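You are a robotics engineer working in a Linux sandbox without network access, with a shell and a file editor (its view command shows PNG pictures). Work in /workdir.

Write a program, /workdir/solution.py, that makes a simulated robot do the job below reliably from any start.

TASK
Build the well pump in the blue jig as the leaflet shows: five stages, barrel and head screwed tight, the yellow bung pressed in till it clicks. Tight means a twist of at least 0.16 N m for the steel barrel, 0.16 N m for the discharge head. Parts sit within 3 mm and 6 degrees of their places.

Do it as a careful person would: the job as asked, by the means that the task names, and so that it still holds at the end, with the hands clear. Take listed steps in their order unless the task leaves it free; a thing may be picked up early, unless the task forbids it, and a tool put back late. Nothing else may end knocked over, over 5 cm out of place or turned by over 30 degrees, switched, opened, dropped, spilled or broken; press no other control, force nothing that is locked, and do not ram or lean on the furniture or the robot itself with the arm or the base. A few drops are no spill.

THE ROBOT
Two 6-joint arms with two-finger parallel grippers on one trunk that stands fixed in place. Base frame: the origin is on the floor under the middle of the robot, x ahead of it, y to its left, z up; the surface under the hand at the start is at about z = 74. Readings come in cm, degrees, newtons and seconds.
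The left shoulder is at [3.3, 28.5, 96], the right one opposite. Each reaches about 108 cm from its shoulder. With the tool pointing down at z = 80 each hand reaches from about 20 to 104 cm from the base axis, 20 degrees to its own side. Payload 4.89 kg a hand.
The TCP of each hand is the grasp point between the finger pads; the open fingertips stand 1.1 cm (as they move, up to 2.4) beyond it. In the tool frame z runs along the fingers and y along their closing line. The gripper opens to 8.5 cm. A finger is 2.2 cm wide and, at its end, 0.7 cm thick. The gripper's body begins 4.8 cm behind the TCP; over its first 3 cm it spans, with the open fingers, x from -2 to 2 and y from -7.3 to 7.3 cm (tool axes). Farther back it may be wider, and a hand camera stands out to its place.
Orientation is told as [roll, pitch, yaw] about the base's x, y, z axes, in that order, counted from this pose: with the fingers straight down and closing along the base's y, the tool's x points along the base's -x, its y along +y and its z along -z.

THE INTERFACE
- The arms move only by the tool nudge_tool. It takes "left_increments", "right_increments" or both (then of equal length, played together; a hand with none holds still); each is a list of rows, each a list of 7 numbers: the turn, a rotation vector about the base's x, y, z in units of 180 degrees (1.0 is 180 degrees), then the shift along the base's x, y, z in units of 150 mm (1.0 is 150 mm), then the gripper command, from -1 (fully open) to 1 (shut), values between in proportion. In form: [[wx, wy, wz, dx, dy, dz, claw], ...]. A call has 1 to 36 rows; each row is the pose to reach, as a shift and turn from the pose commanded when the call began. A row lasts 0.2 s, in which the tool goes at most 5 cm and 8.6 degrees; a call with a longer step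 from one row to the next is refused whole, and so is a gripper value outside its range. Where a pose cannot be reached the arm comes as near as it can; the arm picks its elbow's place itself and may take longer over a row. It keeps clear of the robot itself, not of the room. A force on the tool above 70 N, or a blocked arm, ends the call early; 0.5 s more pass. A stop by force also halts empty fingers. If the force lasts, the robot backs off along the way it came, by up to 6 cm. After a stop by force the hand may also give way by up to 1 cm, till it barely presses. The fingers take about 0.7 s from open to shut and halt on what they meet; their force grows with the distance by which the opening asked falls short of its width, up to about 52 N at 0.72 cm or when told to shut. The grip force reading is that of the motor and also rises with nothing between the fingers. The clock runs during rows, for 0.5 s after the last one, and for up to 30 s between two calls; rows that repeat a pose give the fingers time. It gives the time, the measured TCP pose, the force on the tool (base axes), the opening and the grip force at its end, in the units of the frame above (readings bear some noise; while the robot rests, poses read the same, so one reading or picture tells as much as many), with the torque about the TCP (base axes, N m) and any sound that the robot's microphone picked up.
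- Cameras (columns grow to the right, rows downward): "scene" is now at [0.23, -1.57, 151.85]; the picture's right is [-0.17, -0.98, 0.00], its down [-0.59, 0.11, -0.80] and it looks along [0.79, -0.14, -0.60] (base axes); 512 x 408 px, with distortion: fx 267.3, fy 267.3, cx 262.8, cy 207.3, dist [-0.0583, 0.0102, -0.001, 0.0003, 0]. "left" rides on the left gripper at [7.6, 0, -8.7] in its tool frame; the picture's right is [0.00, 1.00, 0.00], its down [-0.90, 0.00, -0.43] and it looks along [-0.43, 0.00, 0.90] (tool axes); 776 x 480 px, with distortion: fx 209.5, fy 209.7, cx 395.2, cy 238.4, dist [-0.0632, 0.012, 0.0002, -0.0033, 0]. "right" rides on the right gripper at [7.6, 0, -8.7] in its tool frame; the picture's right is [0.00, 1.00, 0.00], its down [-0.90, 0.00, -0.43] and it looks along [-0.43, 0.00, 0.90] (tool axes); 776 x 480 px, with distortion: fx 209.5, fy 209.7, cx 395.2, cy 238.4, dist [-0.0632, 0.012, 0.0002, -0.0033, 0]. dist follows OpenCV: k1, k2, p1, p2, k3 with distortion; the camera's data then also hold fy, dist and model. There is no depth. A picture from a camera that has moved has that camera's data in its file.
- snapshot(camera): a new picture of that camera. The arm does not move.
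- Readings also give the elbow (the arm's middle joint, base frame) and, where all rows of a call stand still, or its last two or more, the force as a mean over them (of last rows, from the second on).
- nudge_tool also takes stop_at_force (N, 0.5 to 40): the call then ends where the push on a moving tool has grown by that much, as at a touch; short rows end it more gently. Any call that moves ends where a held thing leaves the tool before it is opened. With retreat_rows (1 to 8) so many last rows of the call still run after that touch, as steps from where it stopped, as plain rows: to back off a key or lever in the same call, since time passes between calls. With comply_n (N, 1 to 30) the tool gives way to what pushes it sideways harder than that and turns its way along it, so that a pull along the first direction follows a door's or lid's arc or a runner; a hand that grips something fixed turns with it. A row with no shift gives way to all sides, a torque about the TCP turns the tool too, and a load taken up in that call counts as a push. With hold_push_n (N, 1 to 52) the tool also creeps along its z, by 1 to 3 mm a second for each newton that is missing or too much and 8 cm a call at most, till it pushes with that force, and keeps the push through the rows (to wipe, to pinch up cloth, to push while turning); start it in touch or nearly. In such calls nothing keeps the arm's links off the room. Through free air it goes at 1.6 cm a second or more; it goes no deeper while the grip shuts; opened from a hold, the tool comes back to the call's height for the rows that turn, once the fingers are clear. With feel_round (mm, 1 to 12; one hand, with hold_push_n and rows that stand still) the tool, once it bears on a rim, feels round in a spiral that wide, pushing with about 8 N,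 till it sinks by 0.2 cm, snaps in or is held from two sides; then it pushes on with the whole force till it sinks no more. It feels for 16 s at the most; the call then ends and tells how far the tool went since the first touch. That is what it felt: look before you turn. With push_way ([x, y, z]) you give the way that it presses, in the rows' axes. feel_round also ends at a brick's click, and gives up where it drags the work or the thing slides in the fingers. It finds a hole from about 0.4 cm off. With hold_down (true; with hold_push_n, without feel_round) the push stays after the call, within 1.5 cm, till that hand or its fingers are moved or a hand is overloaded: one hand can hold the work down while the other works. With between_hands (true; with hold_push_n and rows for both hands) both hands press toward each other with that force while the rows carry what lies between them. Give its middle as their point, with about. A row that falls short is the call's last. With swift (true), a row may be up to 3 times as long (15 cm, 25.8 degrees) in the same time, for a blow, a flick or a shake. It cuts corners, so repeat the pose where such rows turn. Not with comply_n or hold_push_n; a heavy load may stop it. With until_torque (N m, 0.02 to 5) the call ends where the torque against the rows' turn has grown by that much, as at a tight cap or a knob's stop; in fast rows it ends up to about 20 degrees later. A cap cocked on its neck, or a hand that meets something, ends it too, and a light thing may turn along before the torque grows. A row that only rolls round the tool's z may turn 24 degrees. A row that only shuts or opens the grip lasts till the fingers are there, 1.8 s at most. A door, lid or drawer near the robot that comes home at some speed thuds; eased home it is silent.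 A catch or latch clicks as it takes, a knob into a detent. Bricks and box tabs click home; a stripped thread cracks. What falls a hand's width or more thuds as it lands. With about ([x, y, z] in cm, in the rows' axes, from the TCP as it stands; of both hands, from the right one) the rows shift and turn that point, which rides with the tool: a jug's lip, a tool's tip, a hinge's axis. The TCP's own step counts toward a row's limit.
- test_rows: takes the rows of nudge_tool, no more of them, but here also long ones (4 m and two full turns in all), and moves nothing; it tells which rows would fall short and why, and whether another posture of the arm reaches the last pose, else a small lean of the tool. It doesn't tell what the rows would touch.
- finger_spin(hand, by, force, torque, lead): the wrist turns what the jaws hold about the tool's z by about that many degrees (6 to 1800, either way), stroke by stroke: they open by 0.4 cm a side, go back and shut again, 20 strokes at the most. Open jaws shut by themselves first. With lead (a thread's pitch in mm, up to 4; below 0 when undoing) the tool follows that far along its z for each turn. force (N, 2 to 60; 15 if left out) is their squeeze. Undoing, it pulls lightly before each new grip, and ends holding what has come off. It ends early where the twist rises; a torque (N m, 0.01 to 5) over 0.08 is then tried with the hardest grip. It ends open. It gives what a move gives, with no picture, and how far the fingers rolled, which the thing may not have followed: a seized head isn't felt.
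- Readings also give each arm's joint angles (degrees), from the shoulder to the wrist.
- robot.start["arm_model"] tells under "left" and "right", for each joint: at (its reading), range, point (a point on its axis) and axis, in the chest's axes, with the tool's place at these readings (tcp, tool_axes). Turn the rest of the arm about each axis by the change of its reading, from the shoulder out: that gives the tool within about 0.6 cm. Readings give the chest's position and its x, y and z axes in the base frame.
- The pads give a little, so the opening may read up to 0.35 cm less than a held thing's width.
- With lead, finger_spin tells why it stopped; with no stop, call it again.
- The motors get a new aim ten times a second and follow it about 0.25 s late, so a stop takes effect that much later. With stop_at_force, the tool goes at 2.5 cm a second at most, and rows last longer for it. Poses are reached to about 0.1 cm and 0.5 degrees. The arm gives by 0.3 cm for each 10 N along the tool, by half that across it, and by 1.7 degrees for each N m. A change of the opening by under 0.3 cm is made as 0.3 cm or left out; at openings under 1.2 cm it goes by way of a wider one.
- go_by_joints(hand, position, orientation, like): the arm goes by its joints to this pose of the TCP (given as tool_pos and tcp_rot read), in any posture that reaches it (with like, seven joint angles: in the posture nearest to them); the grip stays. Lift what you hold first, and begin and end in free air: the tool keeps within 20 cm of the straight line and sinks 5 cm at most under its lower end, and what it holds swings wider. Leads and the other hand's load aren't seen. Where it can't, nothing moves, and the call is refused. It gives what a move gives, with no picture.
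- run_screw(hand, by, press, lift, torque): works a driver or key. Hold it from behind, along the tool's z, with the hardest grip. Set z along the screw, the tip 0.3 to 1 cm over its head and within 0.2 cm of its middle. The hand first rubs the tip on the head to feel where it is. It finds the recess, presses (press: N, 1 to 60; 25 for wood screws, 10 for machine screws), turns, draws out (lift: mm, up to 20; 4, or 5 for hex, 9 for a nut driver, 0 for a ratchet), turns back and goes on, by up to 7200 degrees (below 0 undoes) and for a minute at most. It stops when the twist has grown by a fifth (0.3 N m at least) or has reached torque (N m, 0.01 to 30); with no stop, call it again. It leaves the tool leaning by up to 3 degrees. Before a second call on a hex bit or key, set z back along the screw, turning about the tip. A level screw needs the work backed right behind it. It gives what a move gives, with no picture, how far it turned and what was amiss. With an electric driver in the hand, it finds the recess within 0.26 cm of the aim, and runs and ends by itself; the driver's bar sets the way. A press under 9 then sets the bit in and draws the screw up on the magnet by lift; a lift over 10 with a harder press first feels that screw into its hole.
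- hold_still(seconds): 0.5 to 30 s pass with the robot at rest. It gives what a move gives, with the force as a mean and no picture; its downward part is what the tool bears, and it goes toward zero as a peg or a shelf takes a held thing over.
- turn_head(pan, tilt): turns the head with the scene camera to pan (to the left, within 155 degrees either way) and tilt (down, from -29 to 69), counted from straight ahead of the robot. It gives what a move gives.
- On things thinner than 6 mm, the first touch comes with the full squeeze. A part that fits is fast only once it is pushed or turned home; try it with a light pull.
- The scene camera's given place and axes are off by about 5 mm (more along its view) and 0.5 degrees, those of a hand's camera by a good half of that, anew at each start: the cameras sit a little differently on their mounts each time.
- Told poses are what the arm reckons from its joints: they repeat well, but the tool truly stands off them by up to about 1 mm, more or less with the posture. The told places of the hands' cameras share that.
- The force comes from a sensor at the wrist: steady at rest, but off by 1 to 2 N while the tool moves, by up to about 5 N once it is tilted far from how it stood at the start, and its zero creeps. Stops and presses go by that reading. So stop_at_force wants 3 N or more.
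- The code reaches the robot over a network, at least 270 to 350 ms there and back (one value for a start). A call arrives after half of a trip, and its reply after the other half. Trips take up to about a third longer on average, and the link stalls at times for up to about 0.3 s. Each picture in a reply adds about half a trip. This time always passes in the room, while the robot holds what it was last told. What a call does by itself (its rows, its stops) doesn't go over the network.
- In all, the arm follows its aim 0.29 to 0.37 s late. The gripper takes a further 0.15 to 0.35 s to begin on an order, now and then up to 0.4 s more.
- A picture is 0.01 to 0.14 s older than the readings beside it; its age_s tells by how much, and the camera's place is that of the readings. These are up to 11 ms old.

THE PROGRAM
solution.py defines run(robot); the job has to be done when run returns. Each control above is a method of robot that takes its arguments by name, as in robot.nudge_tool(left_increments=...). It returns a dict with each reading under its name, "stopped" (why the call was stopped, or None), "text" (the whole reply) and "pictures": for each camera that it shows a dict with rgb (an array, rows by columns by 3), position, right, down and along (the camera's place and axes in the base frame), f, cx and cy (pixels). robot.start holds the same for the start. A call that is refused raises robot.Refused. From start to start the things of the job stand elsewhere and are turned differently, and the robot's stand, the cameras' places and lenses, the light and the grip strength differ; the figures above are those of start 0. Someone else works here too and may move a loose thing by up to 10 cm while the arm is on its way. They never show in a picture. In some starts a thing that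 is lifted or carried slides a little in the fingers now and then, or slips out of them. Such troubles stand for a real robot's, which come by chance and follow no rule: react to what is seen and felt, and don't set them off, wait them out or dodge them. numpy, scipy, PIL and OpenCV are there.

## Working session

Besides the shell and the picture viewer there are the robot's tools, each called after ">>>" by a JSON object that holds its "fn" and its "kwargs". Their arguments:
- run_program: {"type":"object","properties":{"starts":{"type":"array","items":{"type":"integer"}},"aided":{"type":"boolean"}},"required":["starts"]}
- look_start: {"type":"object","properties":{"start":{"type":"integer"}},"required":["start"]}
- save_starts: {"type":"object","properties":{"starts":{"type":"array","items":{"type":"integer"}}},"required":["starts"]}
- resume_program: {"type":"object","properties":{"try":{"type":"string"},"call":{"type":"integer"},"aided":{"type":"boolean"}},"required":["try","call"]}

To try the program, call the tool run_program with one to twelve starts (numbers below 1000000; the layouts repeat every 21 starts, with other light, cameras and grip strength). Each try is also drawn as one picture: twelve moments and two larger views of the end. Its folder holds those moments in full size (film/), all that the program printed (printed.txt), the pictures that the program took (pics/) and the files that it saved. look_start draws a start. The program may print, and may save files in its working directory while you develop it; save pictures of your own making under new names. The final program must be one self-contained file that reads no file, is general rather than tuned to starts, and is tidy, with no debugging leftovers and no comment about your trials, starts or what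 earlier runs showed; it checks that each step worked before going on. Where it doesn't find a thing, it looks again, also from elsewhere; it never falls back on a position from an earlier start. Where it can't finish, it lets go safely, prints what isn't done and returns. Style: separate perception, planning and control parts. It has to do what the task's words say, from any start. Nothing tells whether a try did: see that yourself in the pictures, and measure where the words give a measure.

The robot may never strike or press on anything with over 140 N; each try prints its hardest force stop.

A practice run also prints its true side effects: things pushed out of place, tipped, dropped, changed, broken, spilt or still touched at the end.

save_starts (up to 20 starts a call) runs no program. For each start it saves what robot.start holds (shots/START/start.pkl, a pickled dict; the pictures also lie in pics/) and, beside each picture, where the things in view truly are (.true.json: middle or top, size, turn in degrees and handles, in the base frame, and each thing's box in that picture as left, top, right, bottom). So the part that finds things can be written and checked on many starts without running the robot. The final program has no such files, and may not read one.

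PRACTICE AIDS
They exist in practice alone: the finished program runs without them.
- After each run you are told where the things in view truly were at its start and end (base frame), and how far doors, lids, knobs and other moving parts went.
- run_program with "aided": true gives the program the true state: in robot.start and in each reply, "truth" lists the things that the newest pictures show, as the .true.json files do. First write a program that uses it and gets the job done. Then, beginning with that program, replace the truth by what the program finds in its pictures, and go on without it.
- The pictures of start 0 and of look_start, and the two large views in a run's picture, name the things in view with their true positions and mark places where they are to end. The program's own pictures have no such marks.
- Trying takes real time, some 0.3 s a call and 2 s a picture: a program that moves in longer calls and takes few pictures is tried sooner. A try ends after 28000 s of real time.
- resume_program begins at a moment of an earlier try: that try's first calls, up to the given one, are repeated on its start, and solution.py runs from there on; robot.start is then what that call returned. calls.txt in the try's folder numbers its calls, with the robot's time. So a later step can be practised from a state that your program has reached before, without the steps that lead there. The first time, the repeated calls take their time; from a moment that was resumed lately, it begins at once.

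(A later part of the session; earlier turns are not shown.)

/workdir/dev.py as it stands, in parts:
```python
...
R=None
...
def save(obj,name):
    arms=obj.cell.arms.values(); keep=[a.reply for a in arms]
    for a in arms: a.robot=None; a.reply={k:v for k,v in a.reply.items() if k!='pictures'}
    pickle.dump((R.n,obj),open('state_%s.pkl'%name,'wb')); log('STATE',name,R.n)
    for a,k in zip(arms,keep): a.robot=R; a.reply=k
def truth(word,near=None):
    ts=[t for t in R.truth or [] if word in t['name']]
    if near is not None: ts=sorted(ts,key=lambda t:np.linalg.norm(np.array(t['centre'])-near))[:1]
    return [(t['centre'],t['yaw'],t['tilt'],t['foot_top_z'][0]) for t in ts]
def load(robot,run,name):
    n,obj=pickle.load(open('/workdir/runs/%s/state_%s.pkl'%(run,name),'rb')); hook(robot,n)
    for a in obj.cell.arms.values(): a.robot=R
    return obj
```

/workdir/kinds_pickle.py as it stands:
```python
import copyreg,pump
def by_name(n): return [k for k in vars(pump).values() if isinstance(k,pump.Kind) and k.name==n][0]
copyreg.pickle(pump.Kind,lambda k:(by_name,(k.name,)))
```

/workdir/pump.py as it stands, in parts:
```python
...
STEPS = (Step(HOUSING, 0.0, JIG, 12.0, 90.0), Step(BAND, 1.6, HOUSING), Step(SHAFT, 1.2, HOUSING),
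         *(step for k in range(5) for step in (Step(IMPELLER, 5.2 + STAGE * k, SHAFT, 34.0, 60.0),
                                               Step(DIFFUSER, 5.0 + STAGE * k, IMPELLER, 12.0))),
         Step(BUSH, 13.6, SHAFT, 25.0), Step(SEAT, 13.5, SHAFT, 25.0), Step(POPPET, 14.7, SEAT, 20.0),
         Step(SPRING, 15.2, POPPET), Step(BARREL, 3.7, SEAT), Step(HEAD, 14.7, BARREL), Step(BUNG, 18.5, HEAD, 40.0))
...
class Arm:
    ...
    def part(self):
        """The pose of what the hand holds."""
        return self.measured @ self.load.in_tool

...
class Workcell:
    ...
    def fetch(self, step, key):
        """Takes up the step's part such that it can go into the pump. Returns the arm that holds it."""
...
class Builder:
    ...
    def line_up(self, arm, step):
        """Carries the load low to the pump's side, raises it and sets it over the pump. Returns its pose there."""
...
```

```bash
cd /workdir && cat src/c1_view.py src/c2_detect.py src/c3_fit.py
```

```text
# ======================================================================================
# Perception
# ======================================================================================

EDGE_BLOOM = 0.4  # pixels by which bright faces seem to grow


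class View:
    """A picture of a hand camera, with the pose of the tool that it was taken from."""
    MOUNT = Pose(np.array([7.6, 0.0, -8.7]), turn([0, 1, 0], -25.46) @ turn(UP, 90))

    def __init__(self, picture, tool, gap, mount=np.zeros(6)):
        self.rgb = picture["rgb"].astype(np.float32)
        self.focal = np.array([picture["f"], picture.get("fy", picture["f"])])
        self.centre = np.array([picture["cx"], picture["cy"]])
        self.dist = np.array(picture.get("dist", np.zeros(5)), float)
        self.tool, self.gap = tool, gap
        self.set_mount(mount)
        self.clear = self._clear_of_gripper()

    def set_mount(self, correction):
        self.camera = self.tool @ Pose(correction[:3], from_turn_vector(correction[3:])) @ self.MOUNT

    def project(self, points):
        local = (points - self.camera.pos) @ self.camera.rot
        depth = np.maximum(local[..., 2], 0.3 * np.linalg.norm(local, axis=-1))
        x, y = local[..., 0] / depth, local[..., 1] / depth
        k1, k2, p1, p2, k3 = self.dist
        r2 = x * x + y * y
        radial = 1 + r2 * (k1 + r2 * (k2 + r2 * k3))
        bent = np.stack([x * radial + 2 * p1 * x * y + p2 * (r2 + 2 * x * x),
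                         y * radial + p1 * (r2 + 2 * y * y) + 2 * p2 * x * y], -1)
        return bent * self.focal + self.centre

    @staticmethod
    def read(image, pixels):
        """The image's values at pixels of any array shape."""
        flat = np.asarray(pixels, np.float32).reshape(-1, 2)
        grid = np.pad(flat, ((0, -len(flat) % 512), (0, 0))).reshape(-1, 512, 2)
        values = cv2.remap(image, grid, None, cv2.INTER_LINEAR)
        return values.reshape(-1, *image.shape[2:])[:len(flat)].reshape(*pixels.shape[:-1], *image.shape[2:])

    def sees(self, pixels):
        return self.read(self.clear, pixels) > 0.99

    def _clear_of_gripper(self):
        return self._clear_of([self.tool.apply(solid) for solid in gripper_solids(self.gap)])

    def _clear_of(self, solids):
        mask = np.ones(self.rgb.shape[:2], np.float32)
        for solid in solids:
            pixels = self.project(solid).astype(np.float32)
            cv2.fillConvexPoly(mask, cv2.convexHull(pixels).round().astype(np.int32), 0.0)
        return cv2.erode(mask, np.ones((5, 5)), borderValue=0)

    def past(self, solids):
        """The view with these convex solids, too, counted as hiding what is behind them."""
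        view = copy.copy(self)
        view.clear = self.clear * self._clear_of(solids)
        return view

    def whole(self):
        """The view with nothing counted as hidden, for things that are nearer than the fingers."""
        view = copy.copy(self)
        view.clear = self._clear_of([])
        return view


@dataclass
class Outline:
    """Edge points of a thing. Going `out` across an edge, the mix `colour` of red, green and blue falls."""
    points: np.ndarray
    along: np.ndarray
    out: np.ndarray
    colour: np.ndarray

    @staticmethod
    def join(outlines):
        return Outline(*(np.concatenate([getattr(o, name) for o in outlines])
                         for name in ("points", "along", "out", "colour")))

    @staticmethod
    def circle(radius, height, colour, count=48):
        out = heading(np.arange(count) * 360.0 / count)
        return Outline(out * radius + UP * height, np.cross(UP, out), out, np.tile(colour, (count, 1)))

    @staticmethod
    def polygon(corners, colour, count=12, trim=0.08):
        """Corners run anticlockwise, seen from above."""
        share = np.linspace(trim, 1 - trim, count)[:, None]
        sides = []
        for a, b in zip(corners, np.roll(corners, -1, 0)):
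            along = np.tile(unit(b - a), (count, 1))
            sides.append(Outline(a + share * (b - a), along, np.cross(along, UP), np.tile(colour, (count, 1))))
        return Outline.join(sides)

    def only(self, keep):
        return Outline(self.points[keep], self.along[keep], self.out[keep], self.colour[keep])

    def facing(self, eye):
        """The sine of the angle under which the wall below each edge point is seen from the eye."""
        return np.sum(unit(eye - self.points) * self.out, 1)

    def drawn(self, view, pose):
        """Pixels of the points and the outward normals in the picture."""
        pixels = view.project(pose.apply(self.points))
        along = unit(view.project(pose.apply(self.points + 0.01 * self.along)) - pixels)
        out = view.project(pose.apply(self.points + 0.01 * self.out)) - pixels
        normals = along[:, ::-1] * [1, -1]
        return pixels, normals * np.sign(np.sum(normals * out, 1))[:, None]


def edge_strength(view, outline, pixels, normals):
    """The relative fall of each point's colour mix across the edge; pixels may have leading axes."""
    inner, outer = view.read(view.rgb, pixels - 0.9 * normals), view.read(view.rgb, pixels + 0.9 * normals)
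    return np.sum((inner - outer) * outline.colour, -1)


def best_shift(view, outline, pose, reach):
    """The shift in the picture, up to reach pixels, that lays the outline best on edges."""
    pixels, normals = outline.drawn(view, pose)
    steps = np.arange(-math.ceil(reach), math.ceil(reach) + 1.0)
    shifts = np.stack(np.meshgrid(steps, steps), -1).reshape(-1, 2)
    shifts = shifts[np.linalg.norm(shifts, axis=1) <= reach + 0.5]
    spots = pixels + shifts[:, None]
    score = np.sum(np.tanh(edge_strength(view, outline, spots, normals) / 40) * view.sees(spots), 1)
    return shifts[np.argmax(score)]


def find_edges(view, outline, pose, reach, shift=0.0):
    """Where the edges lie, within reach pixels of the outline: which points, their pixels and normals."""
    pixels, normals = outline.drawn(view, pose)
    offsets = np.arange(-reach - 0.5, reach + 0.51, 0.5)
    along = normals[:, ::-1] * [1, -1]
    spots = pixels + shift + offsets[:, None, None] * normals
    strength = sum(edge_strength(view, outline, spots + side * along, normals) for side in (-1, 0, 1)) / 3
    peak = np.argmax(strength * (1 - 0.3 * (offsets / offsets[-1]) ** 2)[:, None], 0)
    index, inner = np.arange(len(peak)), np.clip(peak, 1, len(offsets) - 2)
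    before, top, after = (strength[inner + k, index] for k in (-1, 0, 1))
    fine = np.clip(0.5 * (before - after) / np.minimum(before - 2 * top + after, -1e-3), -1, 1)
    found = pixels + shift + (offsets[inner] + 0.5 * fine)[:, None] * normals
    good = (peak == inner) & (top > 7) & view.sees(found)
    return good, found[good], normals[good]


def robust_solve(residuals, start, sigma, middle=None):
    """Least squares on pixel residuals, with outliers faded out and a normal prior on each parameter."""
    x, middle = np.array(start, float), np.zeros(len(start)) if middle is None else middle
    for _ in range(4):
        r = residuals(x)
        jacobian = np.stack([(residuals(x + 1e-3 * e) - r) / 1e-3 for e in np.eye(len(x))], 1)
        scale = max(0.45, 1.5 * np.median(np.abs(r))) if len(r) else 1.0
        weight = 1 / (1 + (r / scale) ** 2) ** 1.5
        normal = jacobian.T @ (jacobian * weight[:, None]) + np.diag(1 / np.square(sigma))
        x -= np.linalg.solve(normal, jacobian.T @ (weight * r) + (x - middle) / np.square(sigma))
    return x
def ramp(value, low, high):
    return np.clip((value - low) / (high - low), 0, 1)


def colour_classes(view):
    """Maps, from 0 to 1, of how each pixel's colour compares with that of the bench's green mat."""
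    logs = np.log(cv2.GaussianBlur(view.rgb, (0, 0), 0.6) + 8)
    tone = np.stack([logs[..., 0] - logs[..., 1], logs[..., 2] - logs[..., 1], logs[..., 1]], -1)
    greenish = (tone[..., 0] < -0.2) & (tone[..., 1] < -0.04) & (tone[..., 2] > 4.0) & (view.clear > 0)
    if greenish.sum() > 500:
        tone -= np.median(tone[greenish], 0)
    red, blue, light = tone[..., 0], tone[..., 1], tone[..., 2]
    thing = ramp(np.hypot(red - 0.03, blue), 0.11, 0.25)
    warm = ramp(red, 0.15, 0.28) * ramp(red, 0.9, 0.75)
    neutral = warm * ramp(red - blue, 0.55, 0.4)
    return {"thing": thing, "bench": 1 - thing, "warm": warm * ramp(light, -0.75, -0.5),
            "grey": neutral * ramp(light, -0.6, -0.4), "pale": neutral * ramp(light, -0.15, 0.1),
            "black": warm * ramp(light, -0.35, -0.55), "shade": ramp(light, 0.1, -0.3),
            "blue": ramp(blue - red, 0.2, 0.45), "red": ramp(red, 0.65, 0.85),
            "brass": warm * ramp(red - blue, 0.35, 0.6)}


class BenchMap:
    """A grid over part of the bench on which things are looked for, in one or more views."""
    CELL = 0.3

    def __init__(self, views, low, high):
        xs, ys = (np.arange(a, b, self.CELL, dtype=np.float32) for a, b in zip(low, high))
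        x, y = np.meshgrid(xs, ys, indexing="ij")
        self.cells = np.stack([x, y, np.full_like(x, BENCH)], -1)
        self.views = views
        self.classes = [colour_classes(view) for view in views]
        self.pixels = {}

    def layer(self, index, name, height):
        """A colour class, as it looks on the level plane at that height; zero where it is hidden."""
        view = self.views[index]
        if (index, height) not in self.pixels:
            pixels = view.project(self.cells + UP * height).astype(np.float32)
            self.pixels[index, height] = pixels, cv2.remap(view.clear, pixels, None, cv2.INTER_LINEAR)
        pixels, clear = self.pixels[index, height]
        return cv2.remap(self.classes[index][name], pixels, None, cv2.INTER_LINEAR) * clear, clear

    def kernel(self, points):
        half = math.ceil(np.abs(points).max() / self.CELL) + 1
        spots = points / self.CELL + half
        kernel = np.histogram2d(*spots.T, bins=2 * half + 1, range=[[-0.5, 2 * half + 0.5]] * 2)[0]
        return (kernel / kernel.sum()).astype(np.float32)

    def score(self, cues):
        """How well each cell fits cues (colour class, points round it, height, least share), over all views."""
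        total, weights = 0.0, 1e-3
        kernels = [self.kernel(points) for _, points, _, _ in cues]
        for index, view in enumerate(self.views):
            fit, weight = 1.0, unit(view.camera.pos - self.cells)[..., 2] ** 6
            for (name, _, height, least), kernel in zip(cues, kernels):
                shown, clear = (cv2.filter2D(m, -1, kernel) for m in self.layer(index, name, height))
                share = shown / np.maximum(clear, 1e-3)
                fit = fit * ramp(share, 0.4 * least, least) * (0.85 + 0.15 * share)
                weight = weight * ramp(clear, 0.5, 0.9)
            total, weights = total + fit * weight, weights + weight
        return total / np.maximum(weights, 0.05)

    def candidates(self, kind, floor=0.3):
        """Places where a thing of this kind may be, best first."""
        if kind is BARREL:
            return self._lying_barrels(floor)
        ring = heading(np.arange(0, 360, 3.0))[:, :2]
        score = self.score([(name, ring * radius, height, least) for name, radius, height, least in kind.cues])
        return [Thing(kind, upright(self.cells[cell]), value) for cell, value in self.peaks(score, kind.radius, floor)]

    def peaks(self, score, radius, floor):
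        """(cell, score) of the cells that are the best within the radius, best first."""
        score = cv2.GaussianBlur(score, (0, 0), 0.7)
        cells = np.argwhere((score > floor) & (score == ndimage.maximum_filter(score, int(2 * radius / self.CELL))))
        return sorted(((tuple(cell), float(score[tuple(cell)])) for cell in cells), key=lambda peak: -peak[1])

    def furniture(self):
        """Cells where no view shows the mat, and that join up with the map's border."""
        mat = np.max([self.layer(index, "bench", 0.0)[0] for index in range(len(self.views))], 0)
        covered = ndimage.grey_closing((mat < 0.5).astype(np.uint8), (7, 7), mode="nearest")
        labels = ndimage.label(ndimage.grey_opening(covered, (7, 12), mode="nearest"))[0]
        return np.isin(labels, np.r_[labels[0], labels[-1], labels[:, 0], labels[:, -1]]) & (labels > 0)

    def _lying_barrels(self, floor):
        def patch(lengths, widths, angle):
            u, v = np.meshgrid(lengths, widths)
            return (u.reshape(-1, 1) * heading(angle) + v.reshape(-1, 1) * heading(angle + 90))[:, :2]

        half, radius, angles = BARREL.height / 2, BARREL.radius, np.arange(0, 180, 10.0)
        length, width = np.arange(-half + 0.3, half, 0.2), np.arange(-1.2, 1.3, 0.2)
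        scores = np.array([self.score([("warm", patch(length, width, angle), 2 * radius - 0.2, 0.95),
                                       ("bench", patch(length, [-radius - 1.0, radius + 1.0], angle), radius, 0.85),
                                       ("bench", patch([-half - 2.0, half + 2.0], width, angle), radius, 0.3)])
                           for angle in angles])
        return [Thing(BARREL, on_side(self.cells[cell] + UP * radius, angles[np.argmax(scores[:, cell[0], cell[1]])], 2 * half), score)
                for cell, score in self.peaks(scores.max(0), radius, floor)]
def outline_of(edges, eye):
    """The circles of a part that can be seen from the eye, which is given in the part's axes."""
    circles = []
    for radius, height, colour, side in edges:
        circle = Outline.circle(radius, height, colour, int(24 + 12 * radius))
        facing = circle.facing(eye)
        shown = {"": np.isfinite(facing), "far": facing < -0.03, "near": facing > 0.03, "end": facing > 0.55 * facing.max()}
        if side == "end":
            circle.out = np.tile(UP if height else -UP, (len(facing), 1))
        circles.append(circle.only(shown[side]))
    return Outline.join(circles)


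def fit_circles(edges, views, pose, freedom, reach=0.0):
    """Lays a part's circles on the edges in the views.

    freedom: how far the pose may be off, along and about its own x, y and z; reach: how far to search first.
    Returns the pose and the share of the outline that lies on edges.
    """
    def moved(x):
        return pose @ Pose(x[:3], from_turn_vector(x[3:6]))

    def residuals(x):
        at = moved(x)
        return np.concatenate([np.sum((view.project(at.apply(outline.points)) - pixels) * normals, 1)
                               + x[6] * np.sign(outline.colour.sum(1)) for view, outline, pixels, normals in seen])

    sigma = np.r_[np.maximum(freedom, 1e-3), 0.3]
    middle = np.r_[np.zeros(6), EDGE_BLOOM]
    x = middle
    for width in (2.0, 1.5, 1.5):
        seen, visible = [], 0
        for view in views:
            at = moved(x)
            outline = outline_of(edges, at.inverse().apply(view.camera.pos))
            pixels_per_cm = view.focal[0] / np.linalg.norm(at.pos - view.camera.pos)
            shift = best_shift(view, outline, at, reach * pixels_per_cm) if reach and width > 1.5 else 0.0
            good, pixels, normals = find_edges(view, outline, at, width, shift)
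            seen.append((view, outline.only(good), pixels, normals))
            visible += view.sees(view.project(at.apply(outline.points))).sum()
        if sum(len(pixels) for _, _, pixels, _ in seen) < 8:
            return pose, 0.0
        x = robust_solve(residuals, x, sigma, middle)
    return moved(x), float(np.sum(np.abs(residuals(x)) < 0.7) / max(visible, 20))


def polygon_yaw(views, pose, corners, radii, height):
    """The turn about the pose's z to a corner of a bright polygon whose corners reach through the radii."""
    angles = np.arange(0, 360, 3.0)
    spots = pose.apply(np.array([heading(angles) * radius + UP * height for radius in radii]))
    level = sum(view.read(view.rgb, view.project(spots))[..., 0].mean(0) for view in views)
    return math.degrees(np.angle(np.mean(level * np.exp(1j * corners * np.radians(angles))))) / corners


def square_foot_yaw(views, pose):
    """The turn about the pose's z to the sides of the housing's square foot."""
    foot = Outline.polygon(rectangle(FOOT_HALF, FOOT_HALF, FOOT_HEIGHT), RED, 24, 0.1)
    foot = foot.only(np.linalg.norm(foot.points[:, :2], axis=1) > 3.05)
    yaws = np.arange(-45, 45, 0.5)
    scores = np.zeros(len(yaws))
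    for view in views:
        for k, yaw in enumerate(yaws):
            at = pose @ Pose(np.zeros(3), turn(UP, yaw))
            eye = at.inverse().apply(view.camera.pos)
            passing = foot.points + (eye - foot.points) * (HOUSING.height - FOOT_HEIGHT) / (eye[2] - FOOT_HEIGHT)
            pixels, normals = foot.drawn(view, at)
            shown = (np.linalg.norm(passing[:, :2], axis=1) > 2.9) & view.sees(pixels)
            scores[k] += np.sum(np.tanh(edge_strength(view, foot, pixels, normals) / 80) * shown)
    return float(yaws[np.argmax(ndimage.gaussian_filter1d(scores, 2, mode="wrap"))])


def calibrate(views, jig):
    """How a camera sits on its mount and where the jig is, from views of the jig from several sides."""
    plate = Outline.polygon(rectangle(*JIG_PLATE, 0.0), BLUE, 16)
    pocket = Outline.polygon(rectangle(JIG_POCKET, JIG_POCKET, JIG_WALL), -BLUE, 10)
    middle = np.r_[np.zeros(6), jig.pos[:2], BENCH + JIG_FLOOR, 0.0, EDGE_BLOOM]
    sigma = np.r_[[0.3] * 6, 3.0, 3.0, 0.1, 5.0, 0.5]

    def placed(x):
        for view in views:
            view.set_mount(x[:6])
        return Pose(x[6:9], turn(UP, x[9]))

    def residuals(x):
        at = placed(x)
        return np.concatenate([np.sum((view.project(at.apply(outline.points)) - pixels) * normals, 1)
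                               + x[10] * outline.colour[:, 2] for view, outline, pixels, normals in seen])

    x = middle
    for reach, width in ((18, 2.0), (4, 2.0), (0, 1.5), (0, 1.5)):
        seen, at = [], placed(x)
        for view in views:
            eye = at.inverse().apply(view.camera.pos)
            wall_pixels = -pocket.facing(eye) * JIG_WALL * view.focal[0] / np.linalg.norm(eye)
            outline = Outline.join([plate, pocket.only(wall_pixels > 1.5)])
            good, pixels, normals = find_edges(view, outline, at, width, best_shift(view, outline, at, reach))
            seen.append((view, outline.only(good), pixels, normals))
        x = robust_solve(residuals, robust_solve(residuals, x, sigma, middle), sigma, middle)
    if np.sum(np.abs(residuals(x)) < 0.7) < 30 * len(views):
        raise Trouble("the jig's edges were not found")
    return x[:6], placed(x)


def keyed(kind, views, pose):
    """The pose, turned so that its x meets a side of the part's square or octagon, or a corner of its hexagon."""
    if kind is HOUSING:
        return pose.spun(square_foot_yaw(views, pose))
    if kind is IMPELLER:
        return pose.spun(wrap(polygon_yaw(views, pose, 6, (0.52, 0.56, 0.6), kind.height) + 30, 60))
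    if kind is HEAD:
        radii = HEAD_HALF * np.array([1.01, 1.035, 1.06])
        return pose.spun(wrap(polygon_yaw(views, pose, 8, radii, kind.height) + 22.5, 45))
    return pose


def measure(kind, views, pose, freedom, reach):
    """The pose of a part that is thought to be at this one, or None if the views do not show it."""
    views = [view.whole() for view in views] if kind is SHAFT else views
    pose, support = fit_circles(kind.edges, views, pose, freedom, reach)
    return pose if support > 0.3 else None
```

```bash
cd /workdir && cat src/c4_scene.py src/d_kin.py src/e_plan.py
```

```text
def best_views(views, thing, count=2):
    """The views that show the thing wholly, from near and from steeply above."""
    def merit(view):
        toward = view.camera.pos - thing.middle
        return view.sees(view.project(thing.surface())).mean() ** 3 * unit(toward)[2] ** 2 / np.linalg.norm(toward)

    return sorted(views, key=merit, reverse=True)[:count]


def confirm(thing, views, reach=0.7):
    """Measures a thing on the bench by its edges; the score falls where they are missing."""
    kind, views = thing.kind, best_views(views, thing)
    if thing.lying:
        ends, pose = [(kind.radius, height, RED, "end") for height in (0.0, kind.height)], thing.pose
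        for search in (reach, 0.0):
            pose, support = fit_circles(ends, views, pose, [0, 1, 1, 8, 0, 0], search)
    elif kind.edges:
        views = [view.whole() for view in views] if kind is SHAFT else views
        pose, support = fit_circles(kind.edges, views, thing.pose, [1, 1, 0, 0, 0, 0], reach)
    else:
        return thing
    return Thing(kind, pose, thing.score * float(ramp(support, 0.3, 0.65)))


class Scene:
    """What is known of the bench: the loose things, the jig with the pump in it, and the furniture behind."""
    LOW, HIGH = np.array([55.0, -78.0]), np.array([120.0, 78.0])
    LEAFLET_SLOPE = 0.5

    def __init__(self, views, jig):
        self.jig = Thing(JIG, Pose(np.r_[jig.pos[:2], BENCH], jig.rot))
        self.things, self.pump, self.held = [], [], []
        bench = BenchMap(views, self.LOW, self.HIGH)
        furniture = bench.furniture()
        self.room_map = ndimage.distance_transform_edt(~furniture) * bench.CELL
        self.walls = self._walls(bench, furniture)
        self.take_stock(bench)

    def _walls(self, bench, furniture):
        """Points on the cartons, which rise straight up, and on the leaflet, which leans back."""
        brown = np.max([bench.layer(index, "brass", 0.0)[0] for index in range(len(bench.views))], 0)
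        brown = ndimage.uniform_filter(brown * furniture, (15, 25)) / (ndimage.uniform_filter(furniture * 1.0, (15, 25)) + 1e-3)
        points = []
        for column in range(0, furniture.shape[1], 4):
            covered = np.flatnonzero(furniture[:, column] & (bench.cells[:, column, 0] > self.jig.pose.pos[0]))
            if len(covered) and bench.cells[covered[0], column, 0] > self.jig.pose.pos[0] + JIG.radius:
                foot = bench.cells[covered[0], column]
                slope = 0.0 if brown[covered[0], column] > 0.6 else self.LEAFLET_SLOPE
                points += [foot + [slope * z + depth, 0, z] for z in np.arange(0, 26, 1.5) for depth in (0, 4)]
        return np.array(points).reshape(-1, 3)

    def room(self, place):
        """How far a place on the mat is from its end or from the furniture."""
        cell = np.clip(np.round((place[:2] - self.LOW) / BenchMap.CELL), 0, np.array(self.room_map.shape) - 1)
        return self.room_map[tuple(cell.astype(int))]

    def is_free(self, thing):
        others = self.things + [self.jig]
        return (self.room(thing.middle) > 0.6 * thing.kind.radius
                and all(thing.distance(o) > 0.7 * (thing.kind.radius + o.kind.radius) for o in others))

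    def missing(self, kind):
        """How many things of this kind are neither known on the bench nor in a hand nor in the pump."""
        return kind.count - sum(thing.kind is kind for thing in self.things + self.pump) - self.held.count(kind)

    def take_stock(self, bench):
        """Adds the missing things that the map shows, the most distinct kinds first."""
        for kind in filter(self.missing, LOOSE_KINDS):
            found = [confirm(t, bench.views) for t in bench.candidates(kind, 0.15) if self.is_free(t)]
            for thing in sorted(found, key=lambda t: -t.score):
                if thing.score > 0.17 and self.missing(kind) and self.is_free(thing):
                    self.things.append(thing)
                    if kind is STAND and self.missing(SHAFT):
                        self.things.append(Thing(SHAFT, thing.pose.shifted(UP * SHAFT_IN_STAND)))

    def update(self, view, target):
        """Measures the target anew and forgets neighbours that have gone; then looks near by for what is missing."""
        seen = confirm(Thing(target.kind, target.pose), [view], 1.0)
        target.pose = seen.pose if seen.score > 0.5 else target.pose
        bare = colour_classes(view)["bench"] * view.clear
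        for thing in list(self.things):
            if thing is target or (target.kind is SHAFT and thing.distance(target) < 2.0):
                gone = seen.score <= 0.5
            else:
                near = np.linalg.norm((thing.middle - target.middle)[:2]) < 20
                gone = (near and view.read(bare, view.project(thing.surface())).mean() > 0.7
                        and confirm(Thing(thing.kind, thing.pose), [view]).score < 0.3)
            if gone:
                self.things.remove(thing)
        if any(map(self.missing, LOOSE_KINDS)):
            self.take_stock(BenchMap([view], target.middle[:2] - 20, target.middle[:2] + 20))

    def of_kind(self, kind):
        return [thing for thing in self.things if thing.kind is kind]

    def pump_top(self):
        return max((t.pose.pos[2] + t.kind.height for t in self.pump), default=POCKET_FLOOR + POCKET_DEPTH)

    def obstacles(self, without=None, with_pump=True):
        jig = Outline.join([Outline.polygon(rectangle(*JIG_PLATE, JIG_FLOOR + 0.5), BLUE, 18, 0.0),
                            Outline.polygon(rectangle(JIG_POCKET + 0.6, JIG_POCKET + 0.6, JIG_FLOOR + JIG_WALL), BLUE)])
        solid = [thing.surface() for thing in self.things + self.pump * with_pump if thing is not without]
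        return np.vstack([self.walls, self.jig.pose.apply(jig.points)] + solid)

    def free_spots(self, near):
        """Places on the mat with room all round, the best first."""
        spots = np.array([[x, y, BENCH] for x in np.arange(68.0, 95.0, 2.0) for y in np.arange(-50.0, 51.0, 2.0)])
        room = np.minimum(cKDTree(self.obstacles()[:, :2]).query(spots[:, :2])[0], [self.room(spot) for spot in spots])
        cost = 0.15 * np.linalg.norm((spots - near)[:, :2], axis=1) - np.minimum(room, 12.0) + 0.1 * np.abs(spots[:, 0] - 82)
        return [spots[k] for k in np.argsort(cost) if room[k] > 5.0]
# ======================================================================================
# Planning
# ======================================================================================


class Kinematics:
    """Closed-form kinematics of one arm, elbow up, with the link sizes of the robot's arm model."""
    LOW = np.array([-170.0, -60.0, 14.0, -250.0, 20.0, -172.0])
    HIGH = np.array([170.0, 110.0, 150.0, 60.0, 160.0, 172.0])

    def __init__(self, start, hand):
        self.inward = -1.0 if hand == "left" else 1.0
        model = start["arm_model"][hand]
        chest = Pose(np.array(start["chest position"]), np.array(start["chest axes"]).T)
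        points = chest.apply(np.array(model["point"]))
        normal = unit(chest.rot @ np.array(model["axis"][1]))
        along_wrist = unit(chest.rot @ np.array(model["axis"][5]))
        self.base = np.array([*points[0][:2], points[1][2]])
        flat = [p - normal * ((p - self.base) @ normal) for p in points]
        self.upper = np.linalg.norm(flat[3] - self.base)
        self.fore = np.linalg.norm(flat[4] - flat[3])
        self.side = (points[5] - self.base) @ normal
        reach = chest.apply(model["tcp"]) - points[5]
        self.wrist = abs(reach @ along_wrist)
        self.hand = math.sqrt(reach @ reach - self.wrist ** 2)

    def chain(self, q):
        """The tool's pose and the points elbow, forearm's end, wrist's side and wrist's middle."""
        ahead = heading(q[0])
        normal = cross(UP, ahead)

        def in_plane(angle):
            return UP * math.cos(math.radians(angle)) + ahead * math.sin(math.radians(angle))

        elbow = self.base + self.upper * in_plane(q[1])
        end = elbow + self.fore * in_plane(q[1] + q[2])
        link = in_plane(q[1] + q[2] + q[3])
        side = end + self.side * normal
        middle = side + self.wrist * link
        z = turn(link, -q[4]) @ normal
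        x = turn(z, q[5]) @ -link
        return Pose(middle + self.hand * z, np.column_stack([x, cross(z, x), z])), np.array([elbow, end, side, middle])

    def solve(self, pose, checked=True):
        """Joint angles for a tool pose, or None if it is out of comfortable reach."""
        z = pose.axis
        middle = pose.pos - self.hand * z - self.base
        first = azimuth_of(middle) - math.degrees(math.asin(np.clip(self.side / math.hypot(*middle[:2]), -1, 1)))
        ahead = heading(first)
        normal = cross(UP, ahead)
        link = unit(cross(z, normal))
        end = middle - self.wrist * link
        out, high = end @ ahead, end[2]
        bend = (out ** 2 + high ** 2 - self.upper ** 2 - self.fore ** 2) / (2 * self.upper * self.fore)
        if checked and abs(bend) > 1:
            return None
        elbow = math.acos(np.clip(bend, -1, 1))
        shoulder = math.atan2(out, high) - math.atan2(self.fore * math.sin(elbow), self.upper + self.fore * math.cos(elbow))
        shoulder, elbow = math.degrees(shoulder), math.degrees(elbow)
        q = np.array([first, shoulder, elbow, angle_about(UP, link, normal) - shoulder - elbow,
                      -angle_about(normal, z, link), angle_about(-link, pose.rot[:, 0], z)])
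        return q if not checked or (np.all(q >= self.LOW) and np.all(q <= self.HIGH)) else None

    def swing(self, start, goal):
        """Poses along an even motion of the joints, each within a row's reach of the one before."""
        a, b = self.solve(start, checked=False), self.solve(goal, checked=False)
        count = 1
        while True:
            poses = [start] + [self.chain(a + (b - a) * k / count)[0] for k in range(1, count)] + [goal]
            longest = max(max(np.linalg.norm(p.pos - o.pos) / 4.0, np.linalg.norm(turn_vector(p.rot @ o.rot.T)) / 8.0)
                          for o, p in zip(poses, poses[1:]))
            if longest <= 1:
                return poses[1:]
            count = math.ceil(count * longest)

    def outward(self, place):
        """The azimuth from the shoulder to a place."""
        return azimuth_of(place - self.base)

    def raised(self, pose, height):
        """The pose lifted to at least that height, and drawn toward the shoulder as far as the reach needs."""
        lifted = pose.shifted(UP * max(0.0, height - pose.pos[2]))
        for back in np.arange(0, 25, 1.0):
            drawn = lifted.shifted(-back * heading(self.outward(pose.pos)))
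            if self.solve(drawn) is not None:
                return drawn
        return lifted
ARM_RADIUS = 7.0


@dataclass
class Load:
    """A thing in the fingers, with its pose in tool axes."""
    kind: Kind
    in_tool: Pose

    @property
    def way(self):
        """The azimuth toward which the fingers point, in the thing's own axes."""
        return azimuth_of(self.in_tool.rot[2])

    def tool_for(self, pose):
        return pose @ self.in_tool.inverse()

    def solid(self):
        return Thing(self.kind, self.in_tool).solid()


@lru_cache(maxsize=None)
def hand_faces(gap):
    return [ConvexHull(solid).equations for solid in gripper_solids(gap) + WRIST_SOLIDS]


class Clearance:
    """Tells how near an arm, its hand and its load come to the obstacles."""

    def __init__(self, kin, obstacles, gap, load=None):
        self.kin, self.obstacles = kin, obstacles
        self.faces = hand_faces(round(gap, 1)) + ([ConvexHull(load.solid()).equations] if load else [])
        self.corners = np.vstack(WRIST_SOLIDS + gripper_solids(gap)[::2] + ([load.solid()] if load else []))

    def at(self, pose):
        """The least distance; far below zero where the pose is out of reach."""
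        joints = self.kin.solve(pose)
        if joints is None:
            return -10.0
        near = pose.inverse().apply(self.obstacles[np.linalg.norm(self.obstacles - pose.pos, axis=1) < 22])
        room = [np.max(near @ faces[:, :3].T + faces[:, 3], 1).min(initial=10.0) for faces in self.faces]
        links = np.vstack([self.kin.chain(joints)[1], pose.pos - 20 * pose.axis])
        for a, b in zip(links, links[1:]):
            along = np.clip((self.obstacles - a) @ (b - a) / ((b - a) @ (b - a)), 0, 1)
            room.append(np.linalg.norm(self.obstacles - a - along[:, None] * (b - a), axis=1).min() - ARM_RADIUS)
        return min(*room, links[:, 2].min() - ARM_RADIUS - BENCH, pose.apply(self.corners)[:, 2].min() - BENCH)

    def along(self, poses):
        least = 10.0
        for pose in poses:
            least = min(least, self.at(pose))
            if least < -5:
                break
        return least

    def route(self, start, goal):
        """Legs, each a list of poses, from start to goal: up, across and down, as low as is safe."""
        needed = min(2.5, self.at(start) - 0.2, self.at(goal) - 0.2)
        options = []
        for height in (0.0, 83.0, 86.0, 90.0, 95.0, 100.0, 106.0, 112.0):
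            up, down = self.kin.raised(start, height), self.kin.raised(goal, height)
            legs = [line(start, up), self.kin.swing(up, down), line(down, goal)]
            room = min(self.along(legs[0] + legs[2]), self.along(legs[1]) - (1.0 if len(legs[1]) > 3 else 0.0))
            legs = [leg for leg, a, b in zip(legs, (start, None, down), (up, None, goal))
                    if a is None or np.linalg.norm(a.pos - b.pos) > 0.01]
            if room >= needed:
                return legs
            options.append((room, legs))
        room, legs = max(options, key=lambda option: option[0])
        if room < min(needed, 0.0) - 0.5:
            raise Trouble("no free way for the arm")
        return legs


def held_as(kind, lean, height, inset, camera_under):
    """The load when the thing is upright and the pads' lowest corners are at that height, inset behind its axis."""
    rot = leaning(0.0, lean)
    corner = rot @ np.array([-PAD_HALF_WIDTH, 0.0, tip_length(kind.grip_width)])
    return Load(kind, Pose(np.array([-inset, 0.0, height]) - corner, rot).spun(180.0 * camera_under).inverse())


def opening_for(kind):
    return min(kind.grip_width + (2.5 if kind in (SHAFT, BARREL) else 1.5), 8.5)


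def column(pose, height, step=2.0):
    """Poses from that height above the pose down to it."""
    return [pose.shifted(UP * h) for h in np.linspace(height, 0, math.ceil(abs(height) / step) + 1)]


@dataclass
class Grasp:
    """A way to take a thing; frame is the load's frame in the thing's axes, where the two differ."""
    hand: str
    thing: Thing
    load: Load
    cost: float
    frame: Pose = Pose(np.zeros(3))

    @property
    def tool(self):
        return self.load.tool_for(self.thing.pose @ self.frame)

    @property
    def lowest(self):
        """How low the fingertips come, open or shut."""
        kind = self.thing.kind
        return min(self.tool.apply(pad)[:, 2].min() for gap in (kind.grip_width, opening_for(kind)) for pad in pads(gap))

    @property
    def approach(self):
        """From how far above the fingers come down on the thing."""
        return self.thing.solid()[:, 2].max() + 1.0 - self.lowest


def upright_grasps(hand, kin, thing, for_fitting):
    """The ways to hold an upright thing; for fitting, the camera has to look down on it."""
    kind, outward = thing.kind, kin.outward(thing.middle)
    styles = [(0.0, 35.0, False), (1.4, 42.0, False), (3.0, 50.0, False)]
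    if not for_fitting:
        styles += [(2.0, 20.0, False), (3.0, 8.0, False), (3.0, 15.0, True), (4.0, 35.0, True)]
    for cost, lean, camera_under in styles:
        load = held_as(kind, lean, kind.grip_height, min(kind.grip_inset * max(35.0 / lean, 1.0), 1.0), camera_under)
        for azimuth in np.arange(0.0, 360.0, kind.flats or 8.0) + (thing.pose.yaw if kind.flats else outward):
            swing = wrap(kin.inward * (azimuth - outward))
            if camera_under or abs(swing) > 14:
                turned = Load(kind, load.in_tool.spun(thing.pose.yaw - azimuth))
                yield Grasp(hand, thing, turned, cost + 0.015 * abs(swing - 38))


def lying_grasps(hand, thing):
    """The ways to hold a lying thing such that it can be stood on its foot."""
    kind = thing.kind
    ends = [Pose(np.zeros(3))] + [Pose(UP * kind.height, turn([1, 0, 0], 180))] * (kind in REVERSIBLE)
    for cost, lean, camera_under in ((0.0, 60.0, False), (0.5, 66.0, False), (0.5, 53.0, False), (1.5, 50.0, True)):
        for end, roll in itertools.product(ends, (0.0, 12.0, -12.0, 22.0, -22.0)):
            inset = 2 * PAD_HALF_WIDTH * math.cos(math.radians(lean)) - (1.5 if lean > 55 and abs(roll) < 15 else 1.0)
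            load = held_as(kind, lean, kind.height / 2 - 1.2, inset, camera_under)
            grasp = Grasp(hand, thing, load, cost + 0.08 * abs(roll), end.spun(roll))
            if grasp.lowest > BENCH + 0.1:
                yield grasp


def possible_grasps(kins, scene, things, for_fitting):
    """The grasps on any of these things that are in reach and clear of all else, best first."""
    grasps = []
    for thing in things:
        obstacles = scene.obstacles(without=thing)
        for hand, kin in kins.items():
            clearance = Clearance(kin, obstacles, opening_for(thing.kind))
            for grasp in lying_grasps(hand, thing) if thing.lying else upright_grasps(hand, kin, thing, for_fitting):
                room = clearance.along(column(grasp.tool, grasp.approach, 3.0)[::-1])
                if room > 0.0:
                    grasp.cost += 0.04 * np.linalg.norm(thing.middle - kin.base) - 4 * min(room, 1.2)
                    grasps.append(grasp)
    return sorted(grasps, key=lambda grasp: grasp.cost)


def fitting_yaws(kin, scene, load, step, key):
    """(cost, yaw) of the ways in which the hand can bring its load down into the pump, best first."""
    foot = scene.jig.pose.pos * LEVEL + UP * (POCKET_FLOOR + step.seat)
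    clearance = Clearance(kin, scene.obstacles(with_pump=False), opening_for(load.kind))
    outward, options = kin.outward(foot), []
    yaws = np.arange(0.0, 360.0, step.key or 8.0) + (key if step.key else outward - load.way)
    for yaw in yaws:
        swing = wrap(kin.inward * (yaw + load.way - outward))
        if 14 < swing < 110:
            room = clearance.along(column(load.tool_for(upright(foot, yaw)), scene.pump_top() + 1.5 - foot[2], 6.0))
            if room > 0.2:
                options.append((0.03 * abs(swing - 38) - 3 * min(room, 1.2), float(yaw)))
    return sorted(options)


def grasp_for_fitting(kins, scene, things, step, key):
    """The best grasp after which the thing can go straight into the pump, or None."""
    options = []
    for grasp in possible_grasps(kins, scene, things, True):
        yaws = fitting_yaws(kins[grasp.hand], scene, grasp.load, step, key)
        if yaws:
            options.append((grasp.cost + yaws[0][0], grasp))
        if len(options) >= (8 if step.key else 3):
            break
    return min(options, key=lambda option: option[0])[1] if options else None


def place_to_stand(kin, scene, load, near):
    """A pose on a free spot of the bench at which the hand can stand its load, or None."""
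    clearance = Clearance(kin, scene.obstacles(), opening_for(load.kind))
    for spot in scene.free_spots(near)[:60:3]:
        outward = kin.outward(spot)
        camera_under = load.in_tool.rot[0, 2] < 0
        for swing in sorted(np.arange(-170.0, 180.0, 15.0), key=lambda s: abs(s - 40)):
            pose = upright(spot, outward + kin.inward * swing - load.way)
            if (camera_under or abs(swing) > 14) and clearance.along(column(load.tool_for(pose), 8.0, 4.0)[::-1]) > 1.0:
                return pose
    return None


def viewing_poses(kin, scene, grasp):
    """Poses from which to look at a thing before taking it; the housing's foot shows only from the sides."""
    thing = grasp.thing
    clearance = Clearance(kin, scene.obstacles(), opening_for(thing.kind))
    top, outward = thing.solid()[:, 2].max(), kin.outward(thing.middle)
    wished = np.clip(wrap(kin.inward * (azimuth_of(grasp.tool.axis) - outward)), 18, 80)

    def first_clear(swing, back, rise):
        options = []
        for higher, farther, turned in itertools.product((0, 4, 8, 14), (0, 4), (0, 15, -15, 30, -30)):
            azimuth = outward + kin.inward * max(swing + turned, 16)
            tips = thing.middle * LEVEL + UP * (top + rise + higher) - heading(azimuth) * (back + farther)
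            pose = kin.raised(Pose(tips, leaning(azimuth, 35.0)), 0.0)
            options.append((clearance.at(pose), pose))
            if options[-1][0] > 2.0:
                return pose
        return max(options, key=lambda option: option[0])[1]

    if thing.kind is HOUSING:
        return [first_clear(wished + (45 if wished < 40 else -30), 8.0, 5.0), first_clear(wished, 8.0, 5.0)]
    return [first_clear(wished, 3.0, 9.0 if thing.kind.height < 10 or thing.lying else 4.5)]


def staging_pose(kin, scene, load, pose):
    """The lowest clear pose under this one, from which the hand can rise straight to it."""
    clearance = Clearance(kin, scene.obstacles(), load.kind.grip_width, load)
    for lower in column(pose, -25.0, 1.0)[::-1]:
        if clearance.at(lower) < 2.3:
            break
        pose = lower
    return pose
```

```bash
cd /workdir && for s in 0 2 3 9; do grep STATE runs/014_start$s/log.txt | tail -2; tail -2 runs/014_start$s/calls.txt | cut -c1-200; done; cat tmp/views.py tmp/crop2.py; cat > solution.py <<'E'
import sys; sys.path.insert(0,'/workdir')
from dev import *
import dev
def run(robot):
    b=load(robot,'014_start0','upended'); c=b.cell; R=dev.R; R.step=17
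    step=STEPS[17]
    arm=c.fetch(step,0.0); save(b,'barrel_held'); print(truth('barrel'),arm.part.pos,arm.hand)
    over=b.line_up(arm,step); b.over=over; save(b,'barrel_over'); print(truth('barrel'),arm.part.pos,over.pos,truth('seat'),truth('poppet'),truth('diffuser'))
E
```

```text
STATE s16 712
STATE upended 733
734 1224.4 s hold_still
735 1224.7 s snapshot
STATE s16 719
STATE upended 740
741 1271.9 s hold_still
742 1272.2 s snapshot
STATE s16 741
STATE upended 762
763 1308.6 s hold_still
764 1309.0 s snapshot
STATE s16 732
STATE upended 753
754 1268.8 s hold_still
755 1269.2 s snapshot
import sys,pickle,glob; sys.path.insert(0,'/workdir'); sys.path.insert(0,'/workdir/tmp')
from crop2 import *
import kinds_pickle
np.set_printoptions(precision=3,suppress=True,linewidth=200)
def lv(f):
    d=pickle.load(open(f,'rb')); v=View.__new__(View); v.__dict__.update(d); v.rgb=cv2.imdecode(d['rgb'],1).astype(np.float32); v.clear=v._clear_of_gripper(); return v
def V(run,n): return lv(glob.glob('/workdir/runs/%s*/v%04d.pkl'%(run,n))[0])
def allv(run,tag=''):
    for f in sorted(glob.glob('/workdir/runs/%s*/v*.pkl'%run)):
        if tag in pickle.load(open(f,'rb'))['tag']: v=lv(f); v.file=f; yield v
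import sys; sys.path.insert(0,'/workdir')
from pump import *
def zoom(v,P,half,n=300):
    """pinhole crop of a View aimed at P; returns BGR image and a projector"""
    p=v.camera.pos; P=np.asarray(P,float); a=unit(P-p); D=np.linalg.norm(P-p)
    r=v.camera.rot[:,0]; r=unit(r-a*(r@a)); d=np.cross(a,r)
    u,w=np.meshgrid(np.linspace(half,-half,n),np.linspace(half,-half,n))
    im=cv2.remap(v.rgb,*[v.project(P+u[...,None]*r+w[...,None]*d)[...,i].astype(np.float32) for i in (0,1)],cv2.INTER_CUBIC)
    def pr(Q):
        q=Q-p; s=D/(q@a); return np.stack([half-(q@r)*s,half-(q@d)*s],-1)*(n-1)/(2*half)
    return np.clip(im,0,255).astype(np.uint8)[:,:,::-1].copy(),pr
def dots(im,pr,Q,c=(255,0,255)):
    for q in pr(Q): cv2.circle(im,(int(round(q[0]*16)),int(round(q[1]*16))),12,c,-1,cv2.LINE_AA,4)
def sheet(ims,cols,f='/workdir/tmp/a.png'):
    ims=list(ims); ims+= [ims[0]*0]*(-len(ims)%cols)
    cv2.imwrite(f,np.vstack([np.hstack(ims[i:i+cols]) for i in range(0,len(ims),cols)]))
```

>>> {"fn": "resume_program", "kwargs": {"try": "014_start0", "call": 733, "aided": true}}

```text
start 0: the program ran to its end; ended at 1261 s after 27 calls; force stops 0; side effects: wp barrel is still touched; picture: runs/015_start0/film.png
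truly, at the start (base frame, cm): suction housing middle [81.4, 21.5, 76.6], turned -124.0 degrees; strainer band middle [81.3, -25.9, 75.0], turned 156.0 degrees; pump shaft middle [94.5, 20.0, 81.4], turned -90.0 degrees; stage impeller middle [103.3, 24.0, 74.8], turned 178.0 degrees; stage diffuser middle [71.8, -13.0, 75.0], turned 26.0 degrees; stage impeller middle [87.4, 44.8, 74.8], turned -8.0 degrees; stage diffuser middle [66.6, -34.1, 75.0], turned -56.0 degrees; stage impeller middle [82.4, 33.4, 74.8], turned -172.0 degrees; stage diffuser middle [68.3, -46.3, 75.0], turned -163.0 degrees; stage impeller middle [91.2, -15.6, 74.8], turned 88.0 degrees; stage diffuser middle [68.8, -22.2, 75.0], turned -116.0 degrees; stage impeller middle [104.3, 34.7, 74.8], turned -39.0 degrees; stage diffuser middle [79.0, -36.2, 75.0], turned -157.0 degrees; bronze bush middle [74.6, 11.4, 74.7], turned 11.0 degrees; valve seat middle [74.5, 2.5, 75.0], turned -2.0 degrees; valve poppet middle [72.8, 32.6, 74.9], turned -143.0 degrees
truly, at the end (base frame, cm): suction housing middle [86.0, -5.0, 77.6], turned -90.0 degrees; strainer band middle [86.0, -4.9, 77.6], turned 169.0 degrees; pump shaft middle [86.1, -5.0, 83.2], turned -130.0 degrees; stage impeller middle [86.1, -5.0, 86.2], turned 169.0 degrees; stage diffuser middle [86.1, -5.0, 86.0], turned 27.0 degrees; stage impeller middle [86.1, -5.0, 82.8], turned -11.0 degrees; stage diffuser middle [86.0, -5.0, 81.0], turned -38.0 degrees; stage impeller middle [86.0, -5.0, 81.1], turned 169.0 degrees; stage diffuser middle [86.1, -5.0, 82.7], turned -129.0 degrees; stage impeller middle [86.1, -5.0, 87.8], turned 48.0 degrees; stage diffuser middle [86.1, -5.0, 84.3], turned -108.0 degrees; stage impeller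 middle [86.1, -5.0, 84.5], turned -71.0 degrees; stage diffuser middle [86.2, -5.0, 87.7], turned -137.0 degrees; bronze bush middle [86.2, -5.0, 89.3], turned -3.0 degrees; valve seat middle [86.2, -5.0, 89.5], turned -2.0 degrees; valve poppet middle [86.1, -4.9, 90.6], turned -165.0 degrees
[] [ 93.98 -33.98  76.47] right
[] [86.16 -5.11 92.43] [86.12 -5.13 92.4 ] [([86.2, -5.0, 89.5], -2.0, 0, 88.5)] [([86.1, -4.9, 90.6], -165.0, 0, 89.7)] [([86.1, -5.0, 86.0], 27.0, 0, 85.1), ([86.0, -5.0, 81.0], -38.0, 0, 80.0), ([86.1, -5.0, 82.7], -129.0, 0, 81.7), ([86.1, -5.0, 84.3], -108.0, 0, 83.4), ([86.2, -5.0, 87.7], -137.0, 0, 86.8)]
```

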